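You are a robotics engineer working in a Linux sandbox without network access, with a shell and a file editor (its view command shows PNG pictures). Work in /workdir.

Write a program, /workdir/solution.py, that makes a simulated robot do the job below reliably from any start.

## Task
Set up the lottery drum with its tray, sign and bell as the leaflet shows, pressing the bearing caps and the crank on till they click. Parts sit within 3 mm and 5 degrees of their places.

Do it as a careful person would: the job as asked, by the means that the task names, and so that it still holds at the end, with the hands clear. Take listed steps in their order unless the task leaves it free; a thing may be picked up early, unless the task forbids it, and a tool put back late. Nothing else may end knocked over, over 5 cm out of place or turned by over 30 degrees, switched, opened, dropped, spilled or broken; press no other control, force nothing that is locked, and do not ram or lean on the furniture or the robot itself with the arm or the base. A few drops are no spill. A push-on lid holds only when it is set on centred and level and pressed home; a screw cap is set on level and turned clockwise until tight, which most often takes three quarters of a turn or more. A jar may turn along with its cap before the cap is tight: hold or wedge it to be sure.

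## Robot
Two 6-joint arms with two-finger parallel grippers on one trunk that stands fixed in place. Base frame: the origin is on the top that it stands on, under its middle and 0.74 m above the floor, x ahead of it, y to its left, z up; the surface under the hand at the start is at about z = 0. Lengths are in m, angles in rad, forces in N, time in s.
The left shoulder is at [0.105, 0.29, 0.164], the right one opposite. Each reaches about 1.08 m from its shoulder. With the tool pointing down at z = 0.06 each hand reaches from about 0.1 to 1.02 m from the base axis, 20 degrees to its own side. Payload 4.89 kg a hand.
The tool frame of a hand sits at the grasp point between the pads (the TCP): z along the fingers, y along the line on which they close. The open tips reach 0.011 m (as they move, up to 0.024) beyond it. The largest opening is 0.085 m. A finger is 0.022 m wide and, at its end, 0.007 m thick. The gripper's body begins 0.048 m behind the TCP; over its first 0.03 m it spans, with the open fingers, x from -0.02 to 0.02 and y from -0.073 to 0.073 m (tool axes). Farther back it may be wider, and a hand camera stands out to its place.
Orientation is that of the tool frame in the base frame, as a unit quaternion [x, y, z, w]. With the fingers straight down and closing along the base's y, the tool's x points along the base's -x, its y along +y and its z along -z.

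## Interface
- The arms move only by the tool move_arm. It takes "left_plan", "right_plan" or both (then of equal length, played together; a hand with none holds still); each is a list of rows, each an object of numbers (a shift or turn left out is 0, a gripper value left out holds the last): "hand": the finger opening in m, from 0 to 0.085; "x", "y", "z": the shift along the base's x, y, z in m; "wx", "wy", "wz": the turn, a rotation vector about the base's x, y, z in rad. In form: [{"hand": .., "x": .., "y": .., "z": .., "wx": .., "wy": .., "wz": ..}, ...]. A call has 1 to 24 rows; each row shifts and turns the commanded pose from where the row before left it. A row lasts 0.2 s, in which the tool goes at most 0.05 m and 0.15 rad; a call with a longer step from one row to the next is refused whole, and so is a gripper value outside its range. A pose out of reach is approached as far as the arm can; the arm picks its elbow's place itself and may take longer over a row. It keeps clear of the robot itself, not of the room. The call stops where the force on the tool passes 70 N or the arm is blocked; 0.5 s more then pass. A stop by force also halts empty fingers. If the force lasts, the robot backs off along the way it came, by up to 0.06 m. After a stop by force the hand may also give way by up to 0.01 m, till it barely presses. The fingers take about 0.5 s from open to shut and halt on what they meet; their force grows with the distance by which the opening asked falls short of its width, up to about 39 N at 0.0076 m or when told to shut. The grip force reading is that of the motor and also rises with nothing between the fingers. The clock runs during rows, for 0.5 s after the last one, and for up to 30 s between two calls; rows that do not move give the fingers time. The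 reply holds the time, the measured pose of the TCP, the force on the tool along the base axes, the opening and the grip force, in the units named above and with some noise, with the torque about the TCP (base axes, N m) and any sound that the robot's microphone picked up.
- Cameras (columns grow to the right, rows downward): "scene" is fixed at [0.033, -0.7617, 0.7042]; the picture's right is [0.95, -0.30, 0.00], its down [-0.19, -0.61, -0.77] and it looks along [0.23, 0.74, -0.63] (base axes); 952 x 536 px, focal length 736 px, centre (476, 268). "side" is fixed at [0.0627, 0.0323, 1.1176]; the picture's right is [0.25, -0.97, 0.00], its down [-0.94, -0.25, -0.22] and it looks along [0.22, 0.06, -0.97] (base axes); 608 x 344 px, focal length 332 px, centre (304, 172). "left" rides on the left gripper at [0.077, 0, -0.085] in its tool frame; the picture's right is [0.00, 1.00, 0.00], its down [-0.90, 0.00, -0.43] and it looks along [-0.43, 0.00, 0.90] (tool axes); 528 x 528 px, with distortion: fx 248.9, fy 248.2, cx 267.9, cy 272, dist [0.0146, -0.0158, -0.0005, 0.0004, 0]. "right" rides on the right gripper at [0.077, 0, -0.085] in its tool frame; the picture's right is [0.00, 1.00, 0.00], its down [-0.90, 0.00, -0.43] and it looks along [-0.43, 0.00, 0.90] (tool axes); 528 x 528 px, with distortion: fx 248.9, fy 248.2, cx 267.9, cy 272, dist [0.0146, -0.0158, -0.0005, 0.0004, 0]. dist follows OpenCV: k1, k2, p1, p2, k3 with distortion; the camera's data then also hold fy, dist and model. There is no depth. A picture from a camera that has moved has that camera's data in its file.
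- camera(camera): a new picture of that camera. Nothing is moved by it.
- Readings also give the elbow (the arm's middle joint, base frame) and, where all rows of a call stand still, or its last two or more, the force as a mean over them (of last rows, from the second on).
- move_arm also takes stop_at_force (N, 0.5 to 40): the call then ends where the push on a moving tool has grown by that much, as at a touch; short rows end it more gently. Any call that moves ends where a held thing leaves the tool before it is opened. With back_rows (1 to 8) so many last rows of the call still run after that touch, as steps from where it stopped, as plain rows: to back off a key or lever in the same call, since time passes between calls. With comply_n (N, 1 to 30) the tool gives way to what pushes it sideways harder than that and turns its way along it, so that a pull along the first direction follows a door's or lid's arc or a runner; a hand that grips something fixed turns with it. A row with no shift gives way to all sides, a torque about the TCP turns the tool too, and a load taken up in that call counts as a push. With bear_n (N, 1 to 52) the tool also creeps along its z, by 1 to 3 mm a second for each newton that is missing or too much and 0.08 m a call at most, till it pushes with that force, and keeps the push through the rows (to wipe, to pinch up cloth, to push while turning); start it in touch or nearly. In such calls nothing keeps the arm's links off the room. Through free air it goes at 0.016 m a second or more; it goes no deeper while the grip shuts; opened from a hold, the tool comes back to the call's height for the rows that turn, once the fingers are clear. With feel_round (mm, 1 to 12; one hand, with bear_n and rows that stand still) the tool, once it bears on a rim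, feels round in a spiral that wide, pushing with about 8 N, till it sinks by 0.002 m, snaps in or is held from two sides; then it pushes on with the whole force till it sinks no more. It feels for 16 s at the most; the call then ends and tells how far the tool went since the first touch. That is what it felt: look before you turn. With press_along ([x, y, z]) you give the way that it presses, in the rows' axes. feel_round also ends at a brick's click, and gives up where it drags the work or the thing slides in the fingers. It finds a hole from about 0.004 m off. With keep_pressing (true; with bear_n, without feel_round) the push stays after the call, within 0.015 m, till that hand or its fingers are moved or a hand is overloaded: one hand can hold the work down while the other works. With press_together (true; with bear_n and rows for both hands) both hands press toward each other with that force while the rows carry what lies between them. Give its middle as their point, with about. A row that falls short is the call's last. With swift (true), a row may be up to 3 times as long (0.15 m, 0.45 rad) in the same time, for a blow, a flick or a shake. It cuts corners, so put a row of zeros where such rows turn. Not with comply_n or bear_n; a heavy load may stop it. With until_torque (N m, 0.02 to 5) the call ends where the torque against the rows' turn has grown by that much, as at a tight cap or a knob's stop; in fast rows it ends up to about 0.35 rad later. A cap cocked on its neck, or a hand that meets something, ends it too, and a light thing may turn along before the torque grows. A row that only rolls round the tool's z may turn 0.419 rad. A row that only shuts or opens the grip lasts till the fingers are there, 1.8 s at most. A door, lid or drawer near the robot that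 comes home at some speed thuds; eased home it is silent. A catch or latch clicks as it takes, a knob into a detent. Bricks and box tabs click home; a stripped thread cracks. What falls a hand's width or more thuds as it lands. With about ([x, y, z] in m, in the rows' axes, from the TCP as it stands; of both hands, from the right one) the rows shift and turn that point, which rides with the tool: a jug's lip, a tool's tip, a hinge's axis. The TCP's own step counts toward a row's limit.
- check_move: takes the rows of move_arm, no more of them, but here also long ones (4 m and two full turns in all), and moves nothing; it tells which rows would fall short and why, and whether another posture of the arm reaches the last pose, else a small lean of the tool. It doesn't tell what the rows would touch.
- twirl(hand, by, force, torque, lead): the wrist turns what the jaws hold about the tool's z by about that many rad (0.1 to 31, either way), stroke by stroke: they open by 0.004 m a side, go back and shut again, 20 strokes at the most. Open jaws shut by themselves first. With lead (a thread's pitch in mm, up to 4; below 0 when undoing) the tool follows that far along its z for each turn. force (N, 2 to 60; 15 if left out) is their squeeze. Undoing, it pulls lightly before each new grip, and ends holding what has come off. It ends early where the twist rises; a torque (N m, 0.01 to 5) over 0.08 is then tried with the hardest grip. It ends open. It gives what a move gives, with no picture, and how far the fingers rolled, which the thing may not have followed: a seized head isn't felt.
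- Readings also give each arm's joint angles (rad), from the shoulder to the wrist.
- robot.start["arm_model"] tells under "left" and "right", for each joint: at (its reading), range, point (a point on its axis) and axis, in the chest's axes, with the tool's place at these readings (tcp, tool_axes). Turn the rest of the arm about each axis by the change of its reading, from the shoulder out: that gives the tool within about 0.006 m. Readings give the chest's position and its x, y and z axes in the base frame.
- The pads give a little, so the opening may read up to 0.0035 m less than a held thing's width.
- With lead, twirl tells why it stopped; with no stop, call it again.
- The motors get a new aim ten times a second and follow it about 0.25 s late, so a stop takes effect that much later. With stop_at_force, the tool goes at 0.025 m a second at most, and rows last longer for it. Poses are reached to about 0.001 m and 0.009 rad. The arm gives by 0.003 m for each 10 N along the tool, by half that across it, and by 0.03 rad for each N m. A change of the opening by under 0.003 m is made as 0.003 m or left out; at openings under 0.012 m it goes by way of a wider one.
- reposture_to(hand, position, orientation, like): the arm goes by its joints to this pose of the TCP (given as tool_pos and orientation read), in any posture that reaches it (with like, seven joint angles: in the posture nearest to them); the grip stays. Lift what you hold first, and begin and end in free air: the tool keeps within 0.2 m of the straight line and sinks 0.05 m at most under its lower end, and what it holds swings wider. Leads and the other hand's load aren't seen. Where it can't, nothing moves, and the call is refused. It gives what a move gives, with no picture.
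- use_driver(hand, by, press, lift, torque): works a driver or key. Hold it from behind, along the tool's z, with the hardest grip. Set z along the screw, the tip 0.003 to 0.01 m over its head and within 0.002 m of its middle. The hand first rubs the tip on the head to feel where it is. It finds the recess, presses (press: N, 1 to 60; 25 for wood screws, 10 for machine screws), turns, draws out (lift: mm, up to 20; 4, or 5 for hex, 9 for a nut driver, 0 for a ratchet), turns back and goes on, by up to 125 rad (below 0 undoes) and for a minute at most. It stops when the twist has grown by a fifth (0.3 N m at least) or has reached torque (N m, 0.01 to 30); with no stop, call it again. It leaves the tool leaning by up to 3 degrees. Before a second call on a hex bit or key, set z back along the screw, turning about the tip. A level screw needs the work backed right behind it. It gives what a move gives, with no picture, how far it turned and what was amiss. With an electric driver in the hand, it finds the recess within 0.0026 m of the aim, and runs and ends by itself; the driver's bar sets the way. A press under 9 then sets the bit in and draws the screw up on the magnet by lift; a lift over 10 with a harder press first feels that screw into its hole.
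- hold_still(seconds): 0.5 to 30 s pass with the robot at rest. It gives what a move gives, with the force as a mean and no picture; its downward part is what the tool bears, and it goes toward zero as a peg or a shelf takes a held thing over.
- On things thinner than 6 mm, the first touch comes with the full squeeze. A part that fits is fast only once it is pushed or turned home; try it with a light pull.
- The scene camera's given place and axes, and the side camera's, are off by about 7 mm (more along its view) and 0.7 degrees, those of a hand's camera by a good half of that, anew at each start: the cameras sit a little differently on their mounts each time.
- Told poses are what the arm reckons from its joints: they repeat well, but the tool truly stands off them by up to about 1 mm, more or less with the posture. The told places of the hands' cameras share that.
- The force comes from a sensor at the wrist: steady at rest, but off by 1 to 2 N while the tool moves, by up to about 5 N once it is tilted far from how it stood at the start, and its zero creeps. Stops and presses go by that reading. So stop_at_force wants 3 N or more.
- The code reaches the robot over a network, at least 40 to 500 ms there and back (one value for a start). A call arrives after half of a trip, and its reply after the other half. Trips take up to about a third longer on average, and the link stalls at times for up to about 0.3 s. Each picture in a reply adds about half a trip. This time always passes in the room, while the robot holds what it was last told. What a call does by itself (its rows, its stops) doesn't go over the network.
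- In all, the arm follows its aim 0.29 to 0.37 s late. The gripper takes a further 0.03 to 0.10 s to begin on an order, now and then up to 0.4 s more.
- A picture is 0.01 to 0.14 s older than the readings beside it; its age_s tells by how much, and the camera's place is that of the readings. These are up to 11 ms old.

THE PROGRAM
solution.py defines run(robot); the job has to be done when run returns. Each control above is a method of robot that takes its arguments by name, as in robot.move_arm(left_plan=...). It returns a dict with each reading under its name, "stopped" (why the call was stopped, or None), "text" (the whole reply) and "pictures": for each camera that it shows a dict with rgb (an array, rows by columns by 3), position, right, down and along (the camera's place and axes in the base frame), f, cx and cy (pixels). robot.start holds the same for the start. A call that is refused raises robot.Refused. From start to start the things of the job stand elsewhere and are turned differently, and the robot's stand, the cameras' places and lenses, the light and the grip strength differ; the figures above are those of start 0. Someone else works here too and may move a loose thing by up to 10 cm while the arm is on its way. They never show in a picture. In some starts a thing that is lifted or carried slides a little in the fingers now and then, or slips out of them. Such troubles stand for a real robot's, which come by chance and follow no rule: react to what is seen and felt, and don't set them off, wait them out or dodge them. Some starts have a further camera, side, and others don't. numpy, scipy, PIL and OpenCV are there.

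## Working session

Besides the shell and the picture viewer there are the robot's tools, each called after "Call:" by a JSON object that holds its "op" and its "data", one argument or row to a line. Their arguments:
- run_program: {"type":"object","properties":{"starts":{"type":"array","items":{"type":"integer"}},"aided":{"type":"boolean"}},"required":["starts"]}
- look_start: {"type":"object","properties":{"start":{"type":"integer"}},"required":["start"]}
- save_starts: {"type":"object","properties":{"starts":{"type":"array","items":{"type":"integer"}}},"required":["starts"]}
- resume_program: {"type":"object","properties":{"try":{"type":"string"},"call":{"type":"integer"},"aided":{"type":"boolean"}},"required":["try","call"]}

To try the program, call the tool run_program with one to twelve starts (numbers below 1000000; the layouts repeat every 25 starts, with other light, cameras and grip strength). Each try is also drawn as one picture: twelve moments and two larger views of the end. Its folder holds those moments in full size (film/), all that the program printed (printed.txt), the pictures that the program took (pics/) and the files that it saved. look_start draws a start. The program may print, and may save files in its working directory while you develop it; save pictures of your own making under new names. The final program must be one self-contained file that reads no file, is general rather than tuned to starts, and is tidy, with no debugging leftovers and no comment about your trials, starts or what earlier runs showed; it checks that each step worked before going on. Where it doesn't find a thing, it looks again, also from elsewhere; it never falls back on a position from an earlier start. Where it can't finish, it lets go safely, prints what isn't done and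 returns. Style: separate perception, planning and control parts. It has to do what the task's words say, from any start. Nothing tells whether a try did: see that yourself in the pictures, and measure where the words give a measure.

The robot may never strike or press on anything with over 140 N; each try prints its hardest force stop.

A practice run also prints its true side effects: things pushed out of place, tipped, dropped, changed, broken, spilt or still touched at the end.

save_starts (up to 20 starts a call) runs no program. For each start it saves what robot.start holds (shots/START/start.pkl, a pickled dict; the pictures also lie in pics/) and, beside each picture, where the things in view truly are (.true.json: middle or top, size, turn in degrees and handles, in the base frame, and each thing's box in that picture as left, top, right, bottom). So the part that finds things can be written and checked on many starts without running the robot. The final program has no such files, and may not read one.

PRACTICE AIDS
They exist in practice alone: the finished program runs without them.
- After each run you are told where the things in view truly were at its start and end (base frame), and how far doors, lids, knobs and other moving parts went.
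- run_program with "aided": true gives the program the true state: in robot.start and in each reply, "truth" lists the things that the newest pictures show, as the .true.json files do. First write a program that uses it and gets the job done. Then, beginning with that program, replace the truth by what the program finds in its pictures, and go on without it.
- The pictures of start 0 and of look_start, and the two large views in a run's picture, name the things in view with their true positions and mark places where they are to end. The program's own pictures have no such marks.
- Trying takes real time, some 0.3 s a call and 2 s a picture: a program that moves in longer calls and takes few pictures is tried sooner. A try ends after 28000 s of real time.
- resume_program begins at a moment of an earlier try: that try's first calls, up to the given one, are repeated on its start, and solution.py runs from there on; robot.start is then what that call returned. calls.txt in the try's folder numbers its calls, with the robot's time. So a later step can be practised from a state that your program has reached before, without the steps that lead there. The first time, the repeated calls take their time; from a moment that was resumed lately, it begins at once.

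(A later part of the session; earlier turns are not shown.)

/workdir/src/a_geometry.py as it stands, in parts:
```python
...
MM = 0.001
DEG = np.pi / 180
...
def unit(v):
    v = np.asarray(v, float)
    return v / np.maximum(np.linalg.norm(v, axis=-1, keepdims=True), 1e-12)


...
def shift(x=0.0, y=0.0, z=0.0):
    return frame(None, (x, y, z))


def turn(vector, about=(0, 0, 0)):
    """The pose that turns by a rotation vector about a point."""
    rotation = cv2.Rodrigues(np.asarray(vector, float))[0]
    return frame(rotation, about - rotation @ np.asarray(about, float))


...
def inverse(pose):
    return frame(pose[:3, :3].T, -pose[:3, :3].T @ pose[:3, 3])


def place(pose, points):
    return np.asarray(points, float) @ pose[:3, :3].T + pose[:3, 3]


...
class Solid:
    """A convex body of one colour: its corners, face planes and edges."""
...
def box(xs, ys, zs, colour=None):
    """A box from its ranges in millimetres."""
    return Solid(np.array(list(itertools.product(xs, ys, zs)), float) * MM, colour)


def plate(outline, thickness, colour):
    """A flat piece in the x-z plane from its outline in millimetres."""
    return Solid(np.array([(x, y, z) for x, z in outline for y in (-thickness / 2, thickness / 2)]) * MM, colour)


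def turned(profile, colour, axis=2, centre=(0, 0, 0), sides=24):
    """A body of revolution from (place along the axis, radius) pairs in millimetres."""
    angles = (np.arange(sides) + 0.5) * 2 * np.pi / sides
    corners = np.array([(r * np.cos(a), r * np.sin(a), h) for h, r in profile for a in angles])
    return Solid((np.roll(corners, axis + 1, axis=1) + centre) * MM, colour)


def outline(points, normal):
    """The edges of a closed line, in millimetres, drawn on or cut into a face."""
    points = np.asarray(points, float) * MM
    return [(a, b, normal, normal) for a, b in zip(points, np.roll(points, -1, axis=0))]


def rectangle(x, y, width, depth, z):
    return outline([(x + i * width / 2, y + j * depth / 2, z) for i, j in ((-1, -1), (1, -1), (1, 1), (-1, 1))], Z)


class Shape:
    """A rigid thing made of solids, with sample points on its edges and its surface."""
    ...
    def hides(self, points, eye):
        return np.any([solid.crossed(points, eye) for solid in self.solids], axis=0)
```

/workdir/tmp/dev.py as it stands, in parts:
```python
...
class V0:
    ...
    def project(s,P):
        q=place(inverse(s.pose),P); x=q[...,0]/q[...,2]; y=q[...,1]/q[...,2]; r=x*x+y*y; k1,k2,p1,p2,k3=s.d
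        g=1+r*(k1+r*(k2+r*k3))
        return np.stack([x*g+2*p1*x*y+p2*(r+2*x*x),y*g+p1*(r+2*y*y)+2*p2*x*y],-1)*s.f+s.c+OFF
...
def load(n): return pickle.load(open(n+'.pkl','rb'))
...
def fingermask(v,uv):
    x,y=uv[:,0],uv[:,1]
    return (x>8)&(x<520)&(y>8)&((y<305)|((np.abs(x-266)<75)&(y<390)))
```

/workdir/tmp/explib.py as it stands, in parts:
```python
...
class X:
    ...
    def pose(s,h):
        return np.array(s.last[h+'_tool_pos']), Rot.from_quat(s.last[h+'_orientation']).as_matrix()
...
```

View /workdir/tmp/a.png

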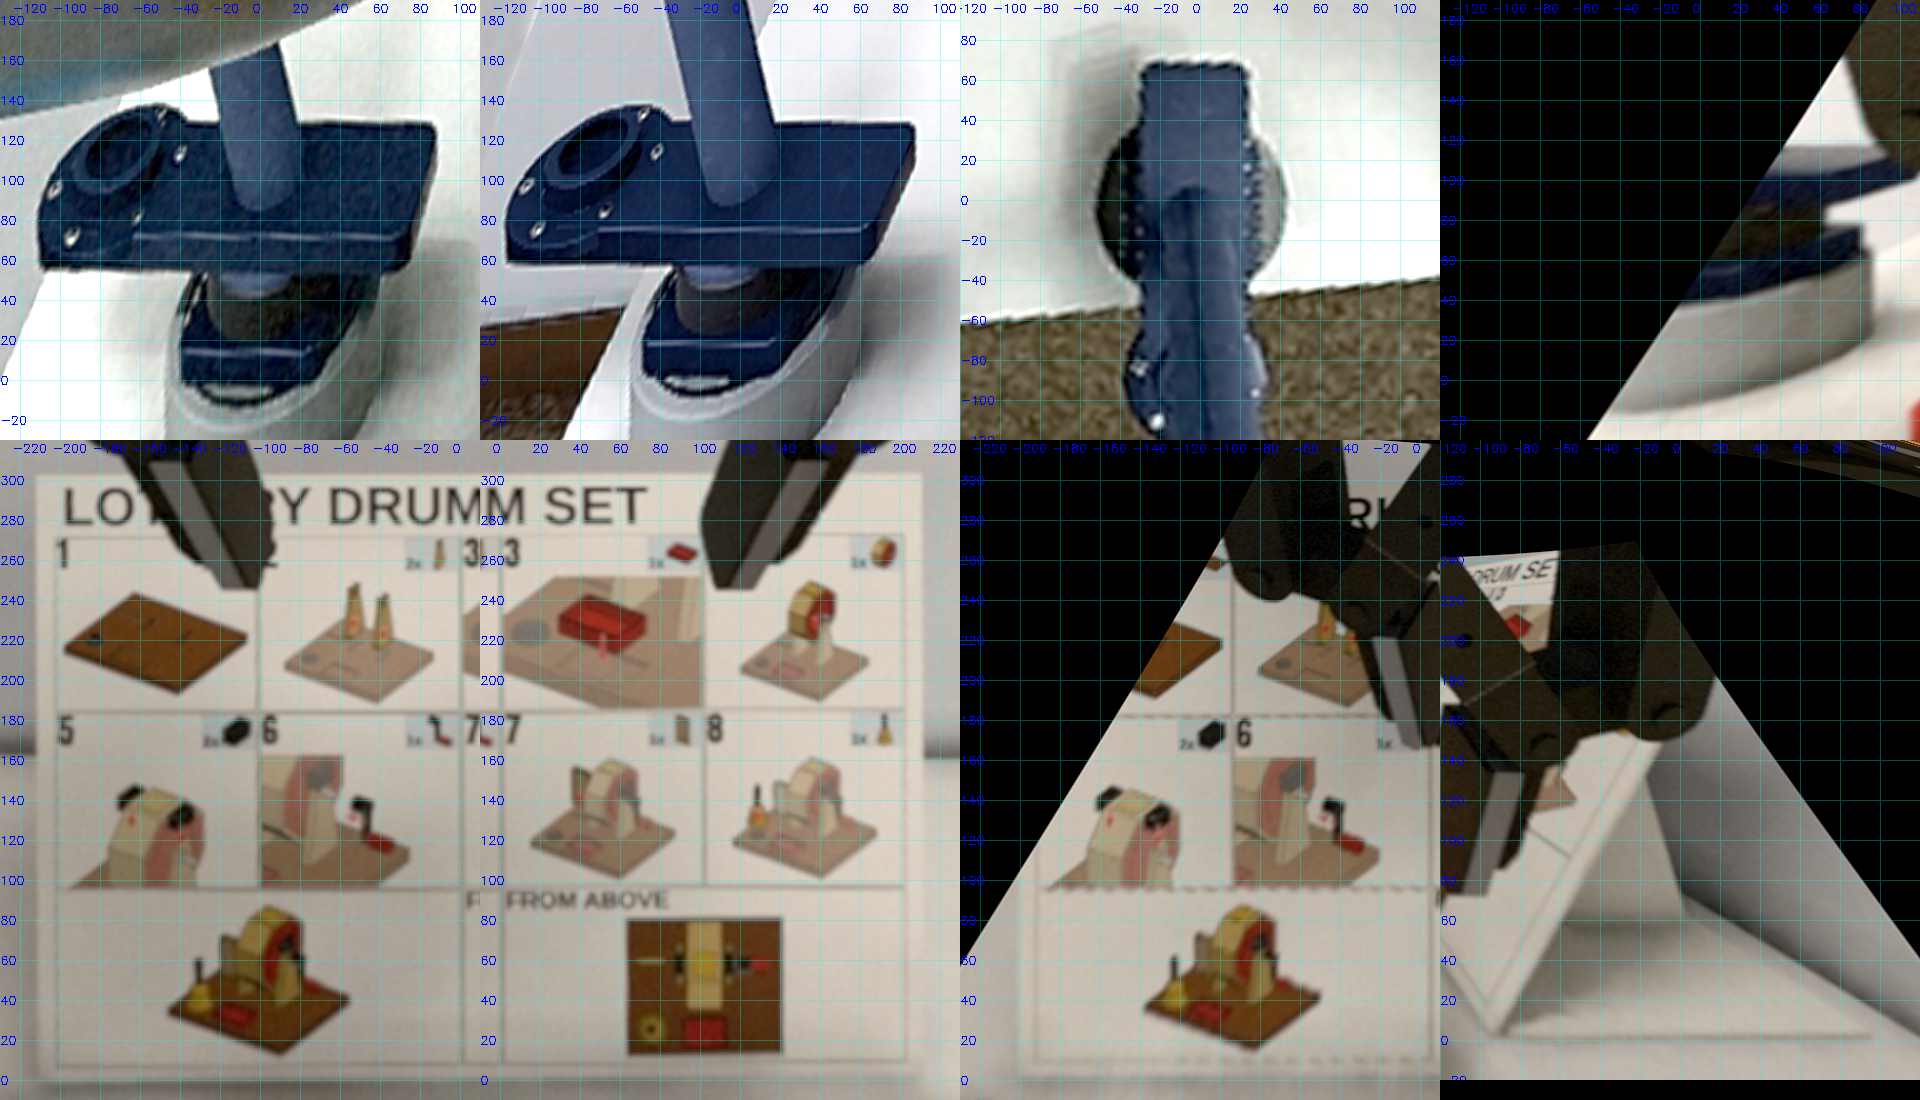

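```bash
cd /workdir; cat > src/b_parts.py <<'E'

# =============================================================================
# The kit: shapes in millimetres.  The base's x runs along the axle to the crank.
# =============================================================================

BASE_TOP = 22.0
POST_X, AXLE_Y, AXLE_Z = 39.0, 35.0, 118.0
POST_HEIGHT = 116.0
SIGN_AT, TRAY_AT, BELL_AT = (-88.0, 40.0), (0.0, -74.0), (-86.0, -70.0)
RACK_TOP, RACK_PITCH = 24.0, 55.0
CRANK_THROW = 46.0


def _octagon(apothem, x):
    radius = apothem / np.cos(22.5 * DEG)
    return [(x, radius * np.cos(a), radius * np.sin(a)) for a in (22.5 + 45 * np.arange(8)) * DEG]


def _moved(shape, pose):
    return [Solid(place(pose, solid.corners), solid.colour) for solid in shape.solids]


def _on_leaflet(corners, colour, proud=0.2):
    """A patch of print, given along and up the leaning sheet."""
    sheet = shift(-96.5 * MM, 0, 2 * MM) @ turn(30 * DEG * Y)
    return Solid(place(sheet, np.array([(x, -u, v) for u, v in corners for x in (-proud, 3.0)]) * MM), colour)


BASE = Shape(
    [box((-125, 125), (-110, 110), (0, BASE_TOP), "brown"),
     turned([(BASE_TOP, 17.5), (26, 17), (31, 13)], "black", centre=(*BELL_AT, 0))],
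    rectangle(-POST_X, AXLE_Y, 13, 41, BASE_TOP) + rectangle(POST_X, AXLE_Y, 13, 41, BASE_TOP)
    + rectangle(*SIGN_AT, 51, 7, BASE_TOP) + rectangle(*TRAY_AT, 72, 52, BASE_TOP), spacing=4 * MM)
POST = Shape(
    [plate([(-34, 0), (34, 0), (15, 91), (-15, 91)], 12, "wood"),
     plate([(-20, -16), (20, -16), (20, 0), (-20, 0)], 12, "wood")]
    + [plate([(5.5 * s, 91), (15 * s, 91), (15 * s, 114.5), (13.5 * s, POST_HEIGHT), (7.5 * s, POST_HEIGHT),
              (5.5 * s, 113)], 12, "wood") for s in (-1, 1)])
SIGN = Shape(
    [plate([(-25, -14), (25, -14), (25, 81), (20, 86), (-20, 86), (-25, 81)], 6, "card")],
    [edge for s in (-1, 1) for edge in outline([(-22, 3 * s, 5), (22, 3 * s, 5), (22, 3 * s, 79), (-22, 3 * s, 79)], s * Y)])
RACK = Shape([box((-42.5, 42.5), (-80, 80), (0, RACK_TOP), "rack")], spacing=4 * MM)
RACK_PLACES = {"post 1": shift(0, -RACK_PITCH * MM, RACK_TOP * MM), "post 2": shift(0, 0, RACK_TOP * MM),
               "sign": shift(0, RACK_PITCH * MM, RACK_TOP * MM)}
FULL_RACK = Shape(RACK.solids + _moved(POST, RACK_PLACES["post 1"]) + _moved(POST, RACK_PLACES["post 2"])
                  + _moved(SIGN, RACK_PLACES["sign"]), spacing=4 * MM)
TRAY = Shape([box((-35, 35), (-25, 25), (0, 20), "red")], rectangle(0, 0, 64, 44, 20))
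DRUM = Shape(
    [Solid(np.array(_octagon(69.3, -27) + _octagon(69.3, 27)) * MM, "wood"),
     Solid(np.array(_octagon(63.5, -27.1) + _octagon(63.5, 27.1)) * MM, "red"),
     box((-18, 18), (-20, 20), (60, 69.5), "gold"),
     turned([(-32, 9), (32, 9)], "gold", axis=0),
     turned([(-48, 5), (64.5, 5), (66, 3.7)], "steel", axis=0)], spacing=3.5 * MM)
CAP = Shape([box((-18.5, 18.5), (-9.5, 9.5), (0, 22), "black")], spacing=2 * MM)
CRANK = Shape(
    [turned([(0, 11), (24, 11)], "black", axis=0),
     box((18, 24), (-6.5, 6.5), (-CRANK_THROW - 6, 0), "black"),
     turned([(24, 7.5), (29, 10.5), (52, 10.5), (56, 8)], "red", axis=0, centre=(0, 0, -CRANK_THROW))], spacing=2 * MM)
BELL = Shape(
    [turned([(0, 24.5), (2, 24), (10, 19.5)], "gold"),
     turned([(10, 19.5), (32, 16), (37, 13), (40, 7)], "gold"),
     turned([(40, 4.5), (80, 8), (90, 7.5), (96, 5)], "handle")])
LEAFLET = Shape(
    [_on_leaflet([(-210, 0), (210, 0), (210, 303), (-210, 303)], "white", 0.0),
     _on_leaflet([(-198, 216), (-141, 194), (-106, 221), (-163, 243)], "brown"),
     _on_leaflet([(-146, 35), (-90, 13), (-56, 42), (-112, 50)], "brown"),
     _on_leaflet([(63, 13), (91, 13), (91, 81), (63, 81)], "brown"),
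     _on_leaflet([(113, 13), (141, 13), (141, 81), (113, 81)], "brown"),
     _on_leaflet([(29, 226), (56, 214), (72, 233), (42, 243)], "red")], spacing=8 * MM)

E
cat > tmp/truth.py <<'E'
def true_pose(t):
    """pose of my model from a truth entry of a part at rest at the start"""
    c=np.array(t['centre']); a=t['yaw']*DEG; n=t['name']; G=shift(c[0],c[1],0)
    if n=='lottery drum base': return BASE,G@turn(Z*a)
    if n=='drum post': return POST,G@turn(Z*a)@shift(0,0,.024)
    if n=='prize sign': return SIGN,G@turn(Z*a)@shift(0,0,.024)
    if n=='post rack': return RACK,G@turn(Z*(a+np.pi/2))
    if n=='ball tray': return TRAY,G@turn(Z*a)
    if n=='bearing cap': return CAP,G@turn(Z*a)
    if n=='hand bell': return BELL,G
    if n=='lottery drum': return DRUM,G@turn(Z*(a+np.pi))@shift(-.009,0,.0693)
    if n=='drum crank': return CRANK,G@turn(Z*(a+np.pi/2))@shift(-.028,.0228,.011)@turn(-X*np.pi/2)
    if n=='lottery drum leaflet': return LEAFLET,G@turn(Z*(a+np.pi/2))
    return None,None
def truths(s):
    T={}
    for f in glob.glob(f'/workdir/shots/{s}/pics/*.true.json'):
        for t in json.load(open(f))['things']: T[(t['name'],tuple(t['centre']))]=t
    return [(t['name'],)+true_pose(t) for t in T.values() if true_pose(t)[0] is not None]
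E
cat > tmp/col.py <<'E'
exec(open('/workdir/tmp/dev.py').read()); exec(open('src/b_parts.py').read()); exec(open('tmp/truth.py').read())
import collections
def features(rgb):
    lin=cv2.GaussianBlur((rgb.astype(np.float32)/255)**2.2,(0,0),0.8)
    sm=lin[::4,::4].reshape(-1,3)+1e-4; lg=np.log(sm); ch=np.c_[lg[:,0]-lg[:,1],lg[:,2]-lg[:,1]]
    br=lg[:,1]>np.percentile(lg[:,1],55); m=np.zeros(2)
    for r in(0.6,0.4,0.2,0.15):
        k=br&(np.linalg.norm(ch-m,axis=1)<r); m=np.median(ch[k],axis=0)
    white=np.median(sm[k],axis=0)
    q=(lin/white)**(1/2.2)+0.04
    s=q.sum(2)
    return np.dstack([(q[...,0]-q[...,1])/s,(q[...,1]-q[...,2])/s,np.log(s/3)]),white
S=collections.defaultdict(list)
for s in range(12):
    r=pickle.load(open(f'shots/{s}/start.pkl','rb')); T=truths(s)
    for cam in('left','right'):
        v=V0(r['pictures'][cam]); F,w=features(v.rgb); eye=v.pose[:3,3]; out=[]
        for n,sh,P in T:
            p=place(P,sh.skin); ok=((sh.skin_normals@P[:3,:3].T)*unit(eye-p)).sum(1)>0.3
            for _,s2,P2 in T: ok&=~s2.hides(place(inverse(P2),p+0.0005*sh.skin_normals@P[:3,:3].T),place(inverse(P2),eye))
            q=place(inverse(v.pose),p); uv=v.project(p); ok&=fingermask(v,uv)&(q[:,2]>0.05)&(np.hypot(q[:,0],q[:,1])<1.4*q[:,2])
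            for c in set(sh.skin_colours[ok]):
                k=ok&(sh.skin_colours==c)
                if k.sum()>10: S[(c,n)].append(np.median(F[uv[k,1].astype(int),uv[k,0].astype(int)],axis=0))
        print(s,cam,w,end='; ')
print()
np.set_printoptions(precision=3)
for k in sorted(S): a=np.array(S[k]); print(*k,len(a),np.median(a,0),a.min(0),a.max(0))
E
python3 tmp/col.py
```

```text
0 left [0.3  0.3  0.28]; 0 right [0.36 0.32 0.27]; 1 left [0.27 0.28 0.29]; 1 right [0.31 0.34 0.37]; 2 left [0.24 0.27 0.28]; 2 right [0.28 0.31 0.31]; 3 left [0.38 0.39 0.38]; 3 right [0.3  0.29 0.27]; 4 left [0.43 0.47 0.52]; 4 right [0.32 0.32 0.32]; 5 left [0.41 0.38 0.32]; 5 right [0.27 0.29 0.24]; 6 left [0.38 0.41 0.39]; 6 right [0.35 0.37 0.34]; 7 left [0.63 0.68 0.79]; 7 right [0.55 0.58 0.61]; 8 left [0.27 0.27 0.29]; 8 right [0.14 0.14 0.15]; 9 left [0.35 0.36 0.36]; 9 right [0.38 0.39 0.35]; 10 left [0.38 0.42 0.44]; 10 right [0.41 0.43 0.41]; 11 left [0.51 0.51 0.48]; 11 right [0.49 0.48 0.41]; 
black bearing cap 19 [-0.023 -0.008 -1.489] [-0.095 -0.088 -1.917] [ 0.008  0.038 -0.118]
black drum crank 7 [-0.004 -0.007 -1.893] [-0.055 -0.056 -2.185] [ 0.006  0.009 -0.53 ]
black lottery drum base 8 [-0.007 -0.03  -1.758] [-0.048 -0.113 -2.103] [ 0.21   0.149 -1.536]
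brown lottery drum base 20 [ 0.186  0.111 -1.007] [ 0.091  0.033 -1.775] [ 0.236  0.218 -0.53 ]
brown lottery drum leaflet 19 [ 0.209  0.137 -1.373] [ 0.089  0.047 -1.906] [ 0.305  0.183 -0.772]
card prize sign 14 [ 0.048  0.057 -0.493] [ 0.043  0.045 -1.961] [ 0.06   0.093 -0.11 ]
gold hand bell 2 [ 0.124  0.352 -0.779] [ 0.117  0.347 -0.789] [ 0.131  0.358 -0.768]
gold lottery drum 8 [ 0.112  0.329 -0.486] [ 0.078  0.177 -0.784] [0.129 0.36  0.09 ]
rack post rack 18 [ 0.045  0.064 -1.247] [ 0.013  0.011 -1.74 ] [ 0.071  0.112 -0.959]
red ball tray 7 [ 0.563  0.019 -1.101] [ 0.186 -0.016 -1.415] [ 0.608  0.048 -0.564]
red drum crank 4 [ 0.505  0.03  -1.187] [ 0.25   0.009 -1.341] [ 0.532  0.064 -1.083]
red lottery drum 8 [ 0.56   0.057 -1.371] [ 0.34   0.016 -1.451] [ 0.643  0.101 -1.169]
steel lottery drum 2 [ 0.097  0.098 -0.761] [-0.     0.001 -1.457] [ 0.193  0.196 -0.065]
white lottery drum leaflet 23 [0.005 0.008 0.004] [ 0.002  0.003 -0.478] [0.012 0.023 0.229]
wood drum post 35 [ 0.098  0.18  -0.806] [ 0.037  0.053 -1.324] [ 0.159  0.285 -0.34 ]
wood lottery drum 11 [ 0.079  0.127 -0.36 ] [ 0.067  0.108 -0.639] [ 0.089  0.165 -0.133]
```

```bash
cd /workdir && ls -la . src tmp runs shots | head -150 && cat src/a_geometry.py
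```

```text
.:
total 40
drwxr-xr-x  8 agent agent 4096 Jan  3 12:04 .
drwxr-xr-x 22 root  root  4096 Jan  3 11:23 ..
drwxr-xr-x  2 agent agent 4096 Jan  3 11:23 pics
drwxr-xr-x  6 agent agent 4096 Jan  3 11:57 runs
drwxr-xr-x 14 agent agent 4096 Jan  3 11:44 shots
-rw-r--r--  1 agent agent 5738 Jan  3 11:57 solution.py
drwxr-xr-x  2 agent agent 4096 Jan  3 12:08 src
drwxr-xr-x  3 agent agent 4096 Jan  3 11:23 start0
drwxr-xr-x  2 agent agent 4096 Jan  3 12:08 tmp

runs:
total 24
drwxr-xr-x 6 agent agent 4096 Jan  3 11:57 .
drwxr-xr-x 8 agent agent 4096 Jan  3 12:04 ..
drwxr-xr-x 3 agent agent 4096 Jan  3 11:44 002_start1
drwxr-xr-x 4 agent agent 4096 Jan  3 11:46 003_start0
drwxr-xr-x 4 agent agent 4096 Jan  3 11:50 004_start0
drwxr-xr-x 4 agent agent 4096 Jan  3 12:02 005_start0

shots:
total 56
drwxr-xr-x 14 agent agent 4096 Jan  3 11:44 .
drwxr-xr-x  8 agent agent 4096 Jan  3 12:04 ..
drwxr-xr-x  3 agent agent 4096 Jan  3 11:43 0
drwxr-xr-x  3 agent agent 4096 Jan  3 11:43 1
drwxr-xr-x  3 agent agent 4096 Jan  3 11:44 10
drwxr-xr-x  3 agent agent 4096 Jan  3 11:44 11
drwxr-xr-x  3 agent agent 4096 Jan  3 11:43 2
drwxr-xr-x  3 agent agent 4096 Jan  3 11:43 3
drwxr-xr-x  3 agent agent 4096 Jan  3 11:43 4
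drwxr-xr-x  3 agent agent 4096 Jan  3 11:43 5
drwxr-xr-x  3 agent agent 4096 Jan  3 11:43 6
drwxr-xr-x  3 agent agent 4096 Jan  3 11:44 7
drwxr-xr-x  3 agent agent 4096 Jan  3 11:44 8
drwxr-xr-x  3 agent agent 4096 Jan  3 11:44 9

src:
total 20
drwxr-xr-x 2 agent agent 4096 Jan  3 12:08 .
drwxr-xr-x 8 agent agent 4096 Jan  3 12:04 ..
-rw-r--r-- 1 agent agent 7768 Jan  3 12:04 a_geometry.py
-rw-r--r-- 1 agent agent 3814 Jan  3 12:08 b_parts.py

tmp:
total 23160
drwxr-xr-x 2 agent agent    4096 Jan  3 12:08 .
drwxr-xr-x 8 agent agent    4096 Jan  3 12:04 ..
-rw-r--r-- 1 agent agent 2380786 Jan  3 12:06 a.png
-rw-r--r-- 1 agent agent 1397127 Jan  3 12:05 b.png
-rw-r--r-- 1 agent agent 2746483 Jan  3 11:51 c.png
-rw-r--r-- 1 agent agent    2449 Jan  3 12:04 cal.py
-rw-r--r-- 1 agent agent     604 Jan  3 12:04 cal0.pkl
-rw-r--r-- 1 agent agent     604 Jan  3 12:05 cal0_1.0.pkl
-rw-r--r-- 1 agent agent     604 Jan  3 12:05 cal0_2.2.pkl
-rw-r--r-- 1 agent agent    2453 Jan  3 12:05 cal2.py
-rw-r--r-- 1 agent agent    1600 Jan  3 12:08 col.py
-rw-r--r-- 1 agent agent 3698333 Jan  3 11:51 d.png
-rw-r--r-- 1 agent agent    2820 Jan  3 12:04 dev.py
-rw-r--r-- 1 agent agent    2895 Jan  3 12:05 dev2.py
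-rw-r--r-- 1 agent agent    1899 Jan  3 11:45 explib.py
-rw-r--r-- 1 agent agent    1316 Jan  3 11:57 explib2.py
-rw-r--r-- 1 agent agent     486 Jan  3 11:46 grid.py
-rw-r--r-- 1 agent agent 1895427 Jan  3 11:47 l0.png
-rw-r--r-- 1 agent agent 1846276 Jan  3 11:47 l1.png
-rw-r--r-- 1 agent agent 1424449 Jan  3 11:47 l2.png
-rw-r--r-- 1 agent agent 2775758 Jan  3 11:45 m0.png
-rw-r--r-- 1 agent agent 2857283 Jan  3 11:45 m1.png
-rw-r--r-- 1 agent agent    1096 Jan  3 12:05 m1.py
-rw-r--r-- 1 agent agent 2602704 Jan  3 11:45 m2.png
-rw-r--r-- 1 agent agent     962 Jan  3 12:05 m2.py
-rw-r--r-- 1 agent agent    1012 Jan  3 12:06 m3.py
-rw-r--r-- 1 agent agent     857 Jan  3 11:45 mont.py
-rw-r--r-- 1 agent agent    1077 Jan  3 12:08 truth.py
"""Sets up the lottery drum: posts, tray, drum, bearing caps, crank, sign, bell.

The file has five parts: geometry and the parts' shapes, perception, planning,
control, and the job itself.  Lengths are in metres, poses are 4x4 matrices.
"""
import itertools

import cv2
import numpy as np
from scipy.spatial import ConvexHull
from scipy.spatial.transform import Rotation

# =============================================================================
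# Geometry
# =============================================================================

MM = 0.001
DEG = np.pi / 180
X, Y, Z = np.eye(3)


def unit(v):
    v = np.asarray(v, float)
    return v / np.maximum(np.linalg.norm(v, axis=-1, keepdims=True), 1e-12)


def frame(rotation=None, origin=(0, 0, 0)):
    pose = np.eye(4)
    if rotation is not None:
        pose[:3, :3] = rotation
    pose[:3, 3] = origin
    return pose


def shift(x=0.0, y=0.0, z=0.0):
    return frame(None, (x, y, z))


def turn(vector, about=(0, 0, 0)):
    """The pose that turns by a rotation vector about a point."""
    rotation = cv2.Rodrigues(np.asarray(vector, float))[0]
    return frame(rotation, about - rotation @ np.asarray(about, float))


def twist(six):
    """The pose of a shift (first three numbers) and a turn (last three)."""
    return shift(*six[:3]) @ turn(six[3:])


def inverse(pose):
    return frame(pose[:3, :3].T, -pose[:3, :3].T @ pose[:3, 3])


def place(pose, points):
    return np.asarray(points, float) @ pose[:3, :3].T + pose[:3, 3]


def rotation_between(start, end):
    """The rotation vector, in the outer axes, from one pose to another."""
    return Rotation.from_matrix(end[:3, :3] @ start[:3, :3].T).as_rotvec()


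def gap(one, other):
    """Distance and angle between two poses."""
    return np.linalg.norm(one[:3, 3] - other[:3, 3]), np.linalg.norm(rotation_between(one, other))


def heading(pose):
    return np.arctan2(pose[1, 0], pose[0, 0])


def wrap(angle):
    return (angle + np.pi) % (2 * np.pi) - np.pi


class Solid:
    """A convex body of one colour: its corners, face planes and edges."""

    def __init__(self, corners, colour=None):
        self.corners = np.asarray(corners, float)
        self.colour = colour
        hull = ConvexHull(self.corners)
        planes = hull.equations
        _, first = np.unique(np.round(planes, 5) + 0.0, axis=0, return_index=True)
        self.normals, self.offsets = planes[first, :3], planes[first, 3]
        self.triangles = self.corners[hull.simplices]
        self.triangle_normals = planes[:, :3]
        self.edges = []
        for i, neighbours in enumerate(hull.neighbors):
            for k, j in enumerate(neighbours):
                if i < j and planes[i, :3] @ planes[j, :3] < 0.9999:
                    a, b = self.corners[np.delete(hull.simplices[i], k)]
                    self.edges.append((a, b, planes[i, :3], planes[j, :3]))

    def distance(self, points):
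        """Signed distance to the nearest face plane; never more than the true distance."""
        return (points @ self.normals.T + self.offsets).max(axis=-1)

    def crossed(self, points, eye):
        """Which of the sight lines from the points to the eye pass through the body."""
        at_point = points @ self.normals.T + self.offsets + 0.15 * MM
        at_eye = self.normals @ eye + self.offsets + 0.15 * MM
        slope = at_point - at_eye
        share = at_point / np.where(np.abs(slope) < 1e-12, 1e-12, slope)
        enters = np.where(slope >= 0, share, 0.0).max(axis=1)
        leaves = np.where(slope < 0, share, 1.0).min(axis=1)
        return np.maximum(enters, 0.0) < np.minimum(leaves, 1.0)


def box(xs, ys, zs, colour=None):
    """A box from its ranges in millimetres."""
    return Solid(np.array(list(itertools.product(xs, ys, zs)), float) * MM, colour)


def plate(outline, thickness, colour):
    """A flat piece in the x-z plane from its outline in millimetres."""
    return Solid(np.array([(x, y, z) for x, z in outline for y in (-thickness / 2, thickness / 2)]) * MM, colour)


def turned(profile, colour, axis=2, centre=(0, 0, 0), sides=24):
    """A body of revolution from (place along the axis, radius) pairs in millimetres."""
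    angles = (np.arange(sides) + 0.5) * 2 * np.pi / sides
    corners = np.array([(r * np.cos(a), r * np.sin(a), h) for h, r in profile for a in angles])
    return Solid((np.roll(corners, axis + 1, axis=1) + centre) * MM, colour)


def outline(points, normal):
    """The edges of a closed line, in millimetres, drawn on or cut into a face."""
    points = np.asarray(points, float) * MM
    return [(a, b, normal, normal) for a, b in zip(points, np.roll(points, -1, axis=0))]


def rectangle(x, y, width, depth, z):
    return outline([(x + i * width / 2, y + j * depth / 2, z) for i, j in ((-1, -1), (1, -1), (1, 1), (-1, 1))], Z)


class Shape:
    """A rigid thing made of solids, with sample points on its edges and its surface."""

    def __init__(self, solids, lines=(), spacing=2.5 * MM):
        self.solids = solids
        self.corners = np.vstack([solid.corners for solid in solids])
        self.centre = (self.corners.min(axis=0) + self.corners.max(axis=0)) / 2
        self.radius = np.linalg.norm(self.corners - self.centre, axis=1).max()
        self._sample_edges(lines, spacing)
        self._sample_surface(spacing)

    def _buried(self, points, owner, depth):
        others = [solid.distance(points) < -depth for solid in self.solids if solid is not owner]
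        return np.any(others, axis=0) if others else np.zeros(len(points), bool)

    def _sample_edges(self, lines, spacing):
        rows, self.edge_colours = [], []
        sources = [(solid, edge) for solid in self.solids for edge in solid.edges] + [(None, line) for line in lines]
        for solid, (a, b, left, right) in sources:
            length = np.linalg.norm(b - a)
            if length < 0.4 * spacing:
                continue
            count = max(1, int(length / spacing))
            points = a + (np.arange(count)[:, None] + 0.5) / count * (b - a)
            rounded = solid is not None and left @ right > np.cos(35 * DEG)
            if solid is not None:
                points = points[~self._buried(points, solid, -0.01 * MM)]
            rows += [np.r_[point, unit(b - a), left, right, rounded] for point in points]
            self.edge_colours += [solid.colour if solid else ""] * len(points)
        rows = np.array(rows)
        self.edge_points, self.edge_ways = rows[:, 0:3], rows[:, 3:6]
        self.edge_faces, self.edge_rounded = (rows[:, 6:9], rows[:, 9:12]), rows[:, 12] > 0
        self.edge_colours = np.array(self.edge_colours)

    def _sample_surface(self, spacing):
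        random = np.random.default_rng(0)
        points, normals, colours = [], [], []
        for solid in self.solids:
            a, b, c = solid.triangles.transpose(1, 0, 2)
            areas = np.linalg.norm(np.cross(b - a, c - a), axis=1) / 2
            count = int(areas.sum() / (1.6 * spacing) ** 2) + 4
            picks = np.searchsorted(np.cumsum(areas), (np.arange(count) + 0.5) / count * areas.sum())
            found = np.einsum("nk,nkd->nd", random.dirichlet(np.ones(3), count), solid.triangles[picks])
            keep = ~self._buried(found, solid, -0.01 * MM)
            points.append(found[keep])
            normals.append(solid.triangle_normals[picks][keep])
            colours += [solid.colour] * int(keep.sum())
        self.skin, self.skin_normals, self.skin_colours = np.vstack(points), np.vstack(normals), np.array(colours)

    def distance(self, points):
        return np.min([solid.distance(points) for solid in self.solids], axis=0)

    def hides(self, points, eye):
        return np.any([solid.crossed(points, eye) for solid in self.solids], axis=0)
```

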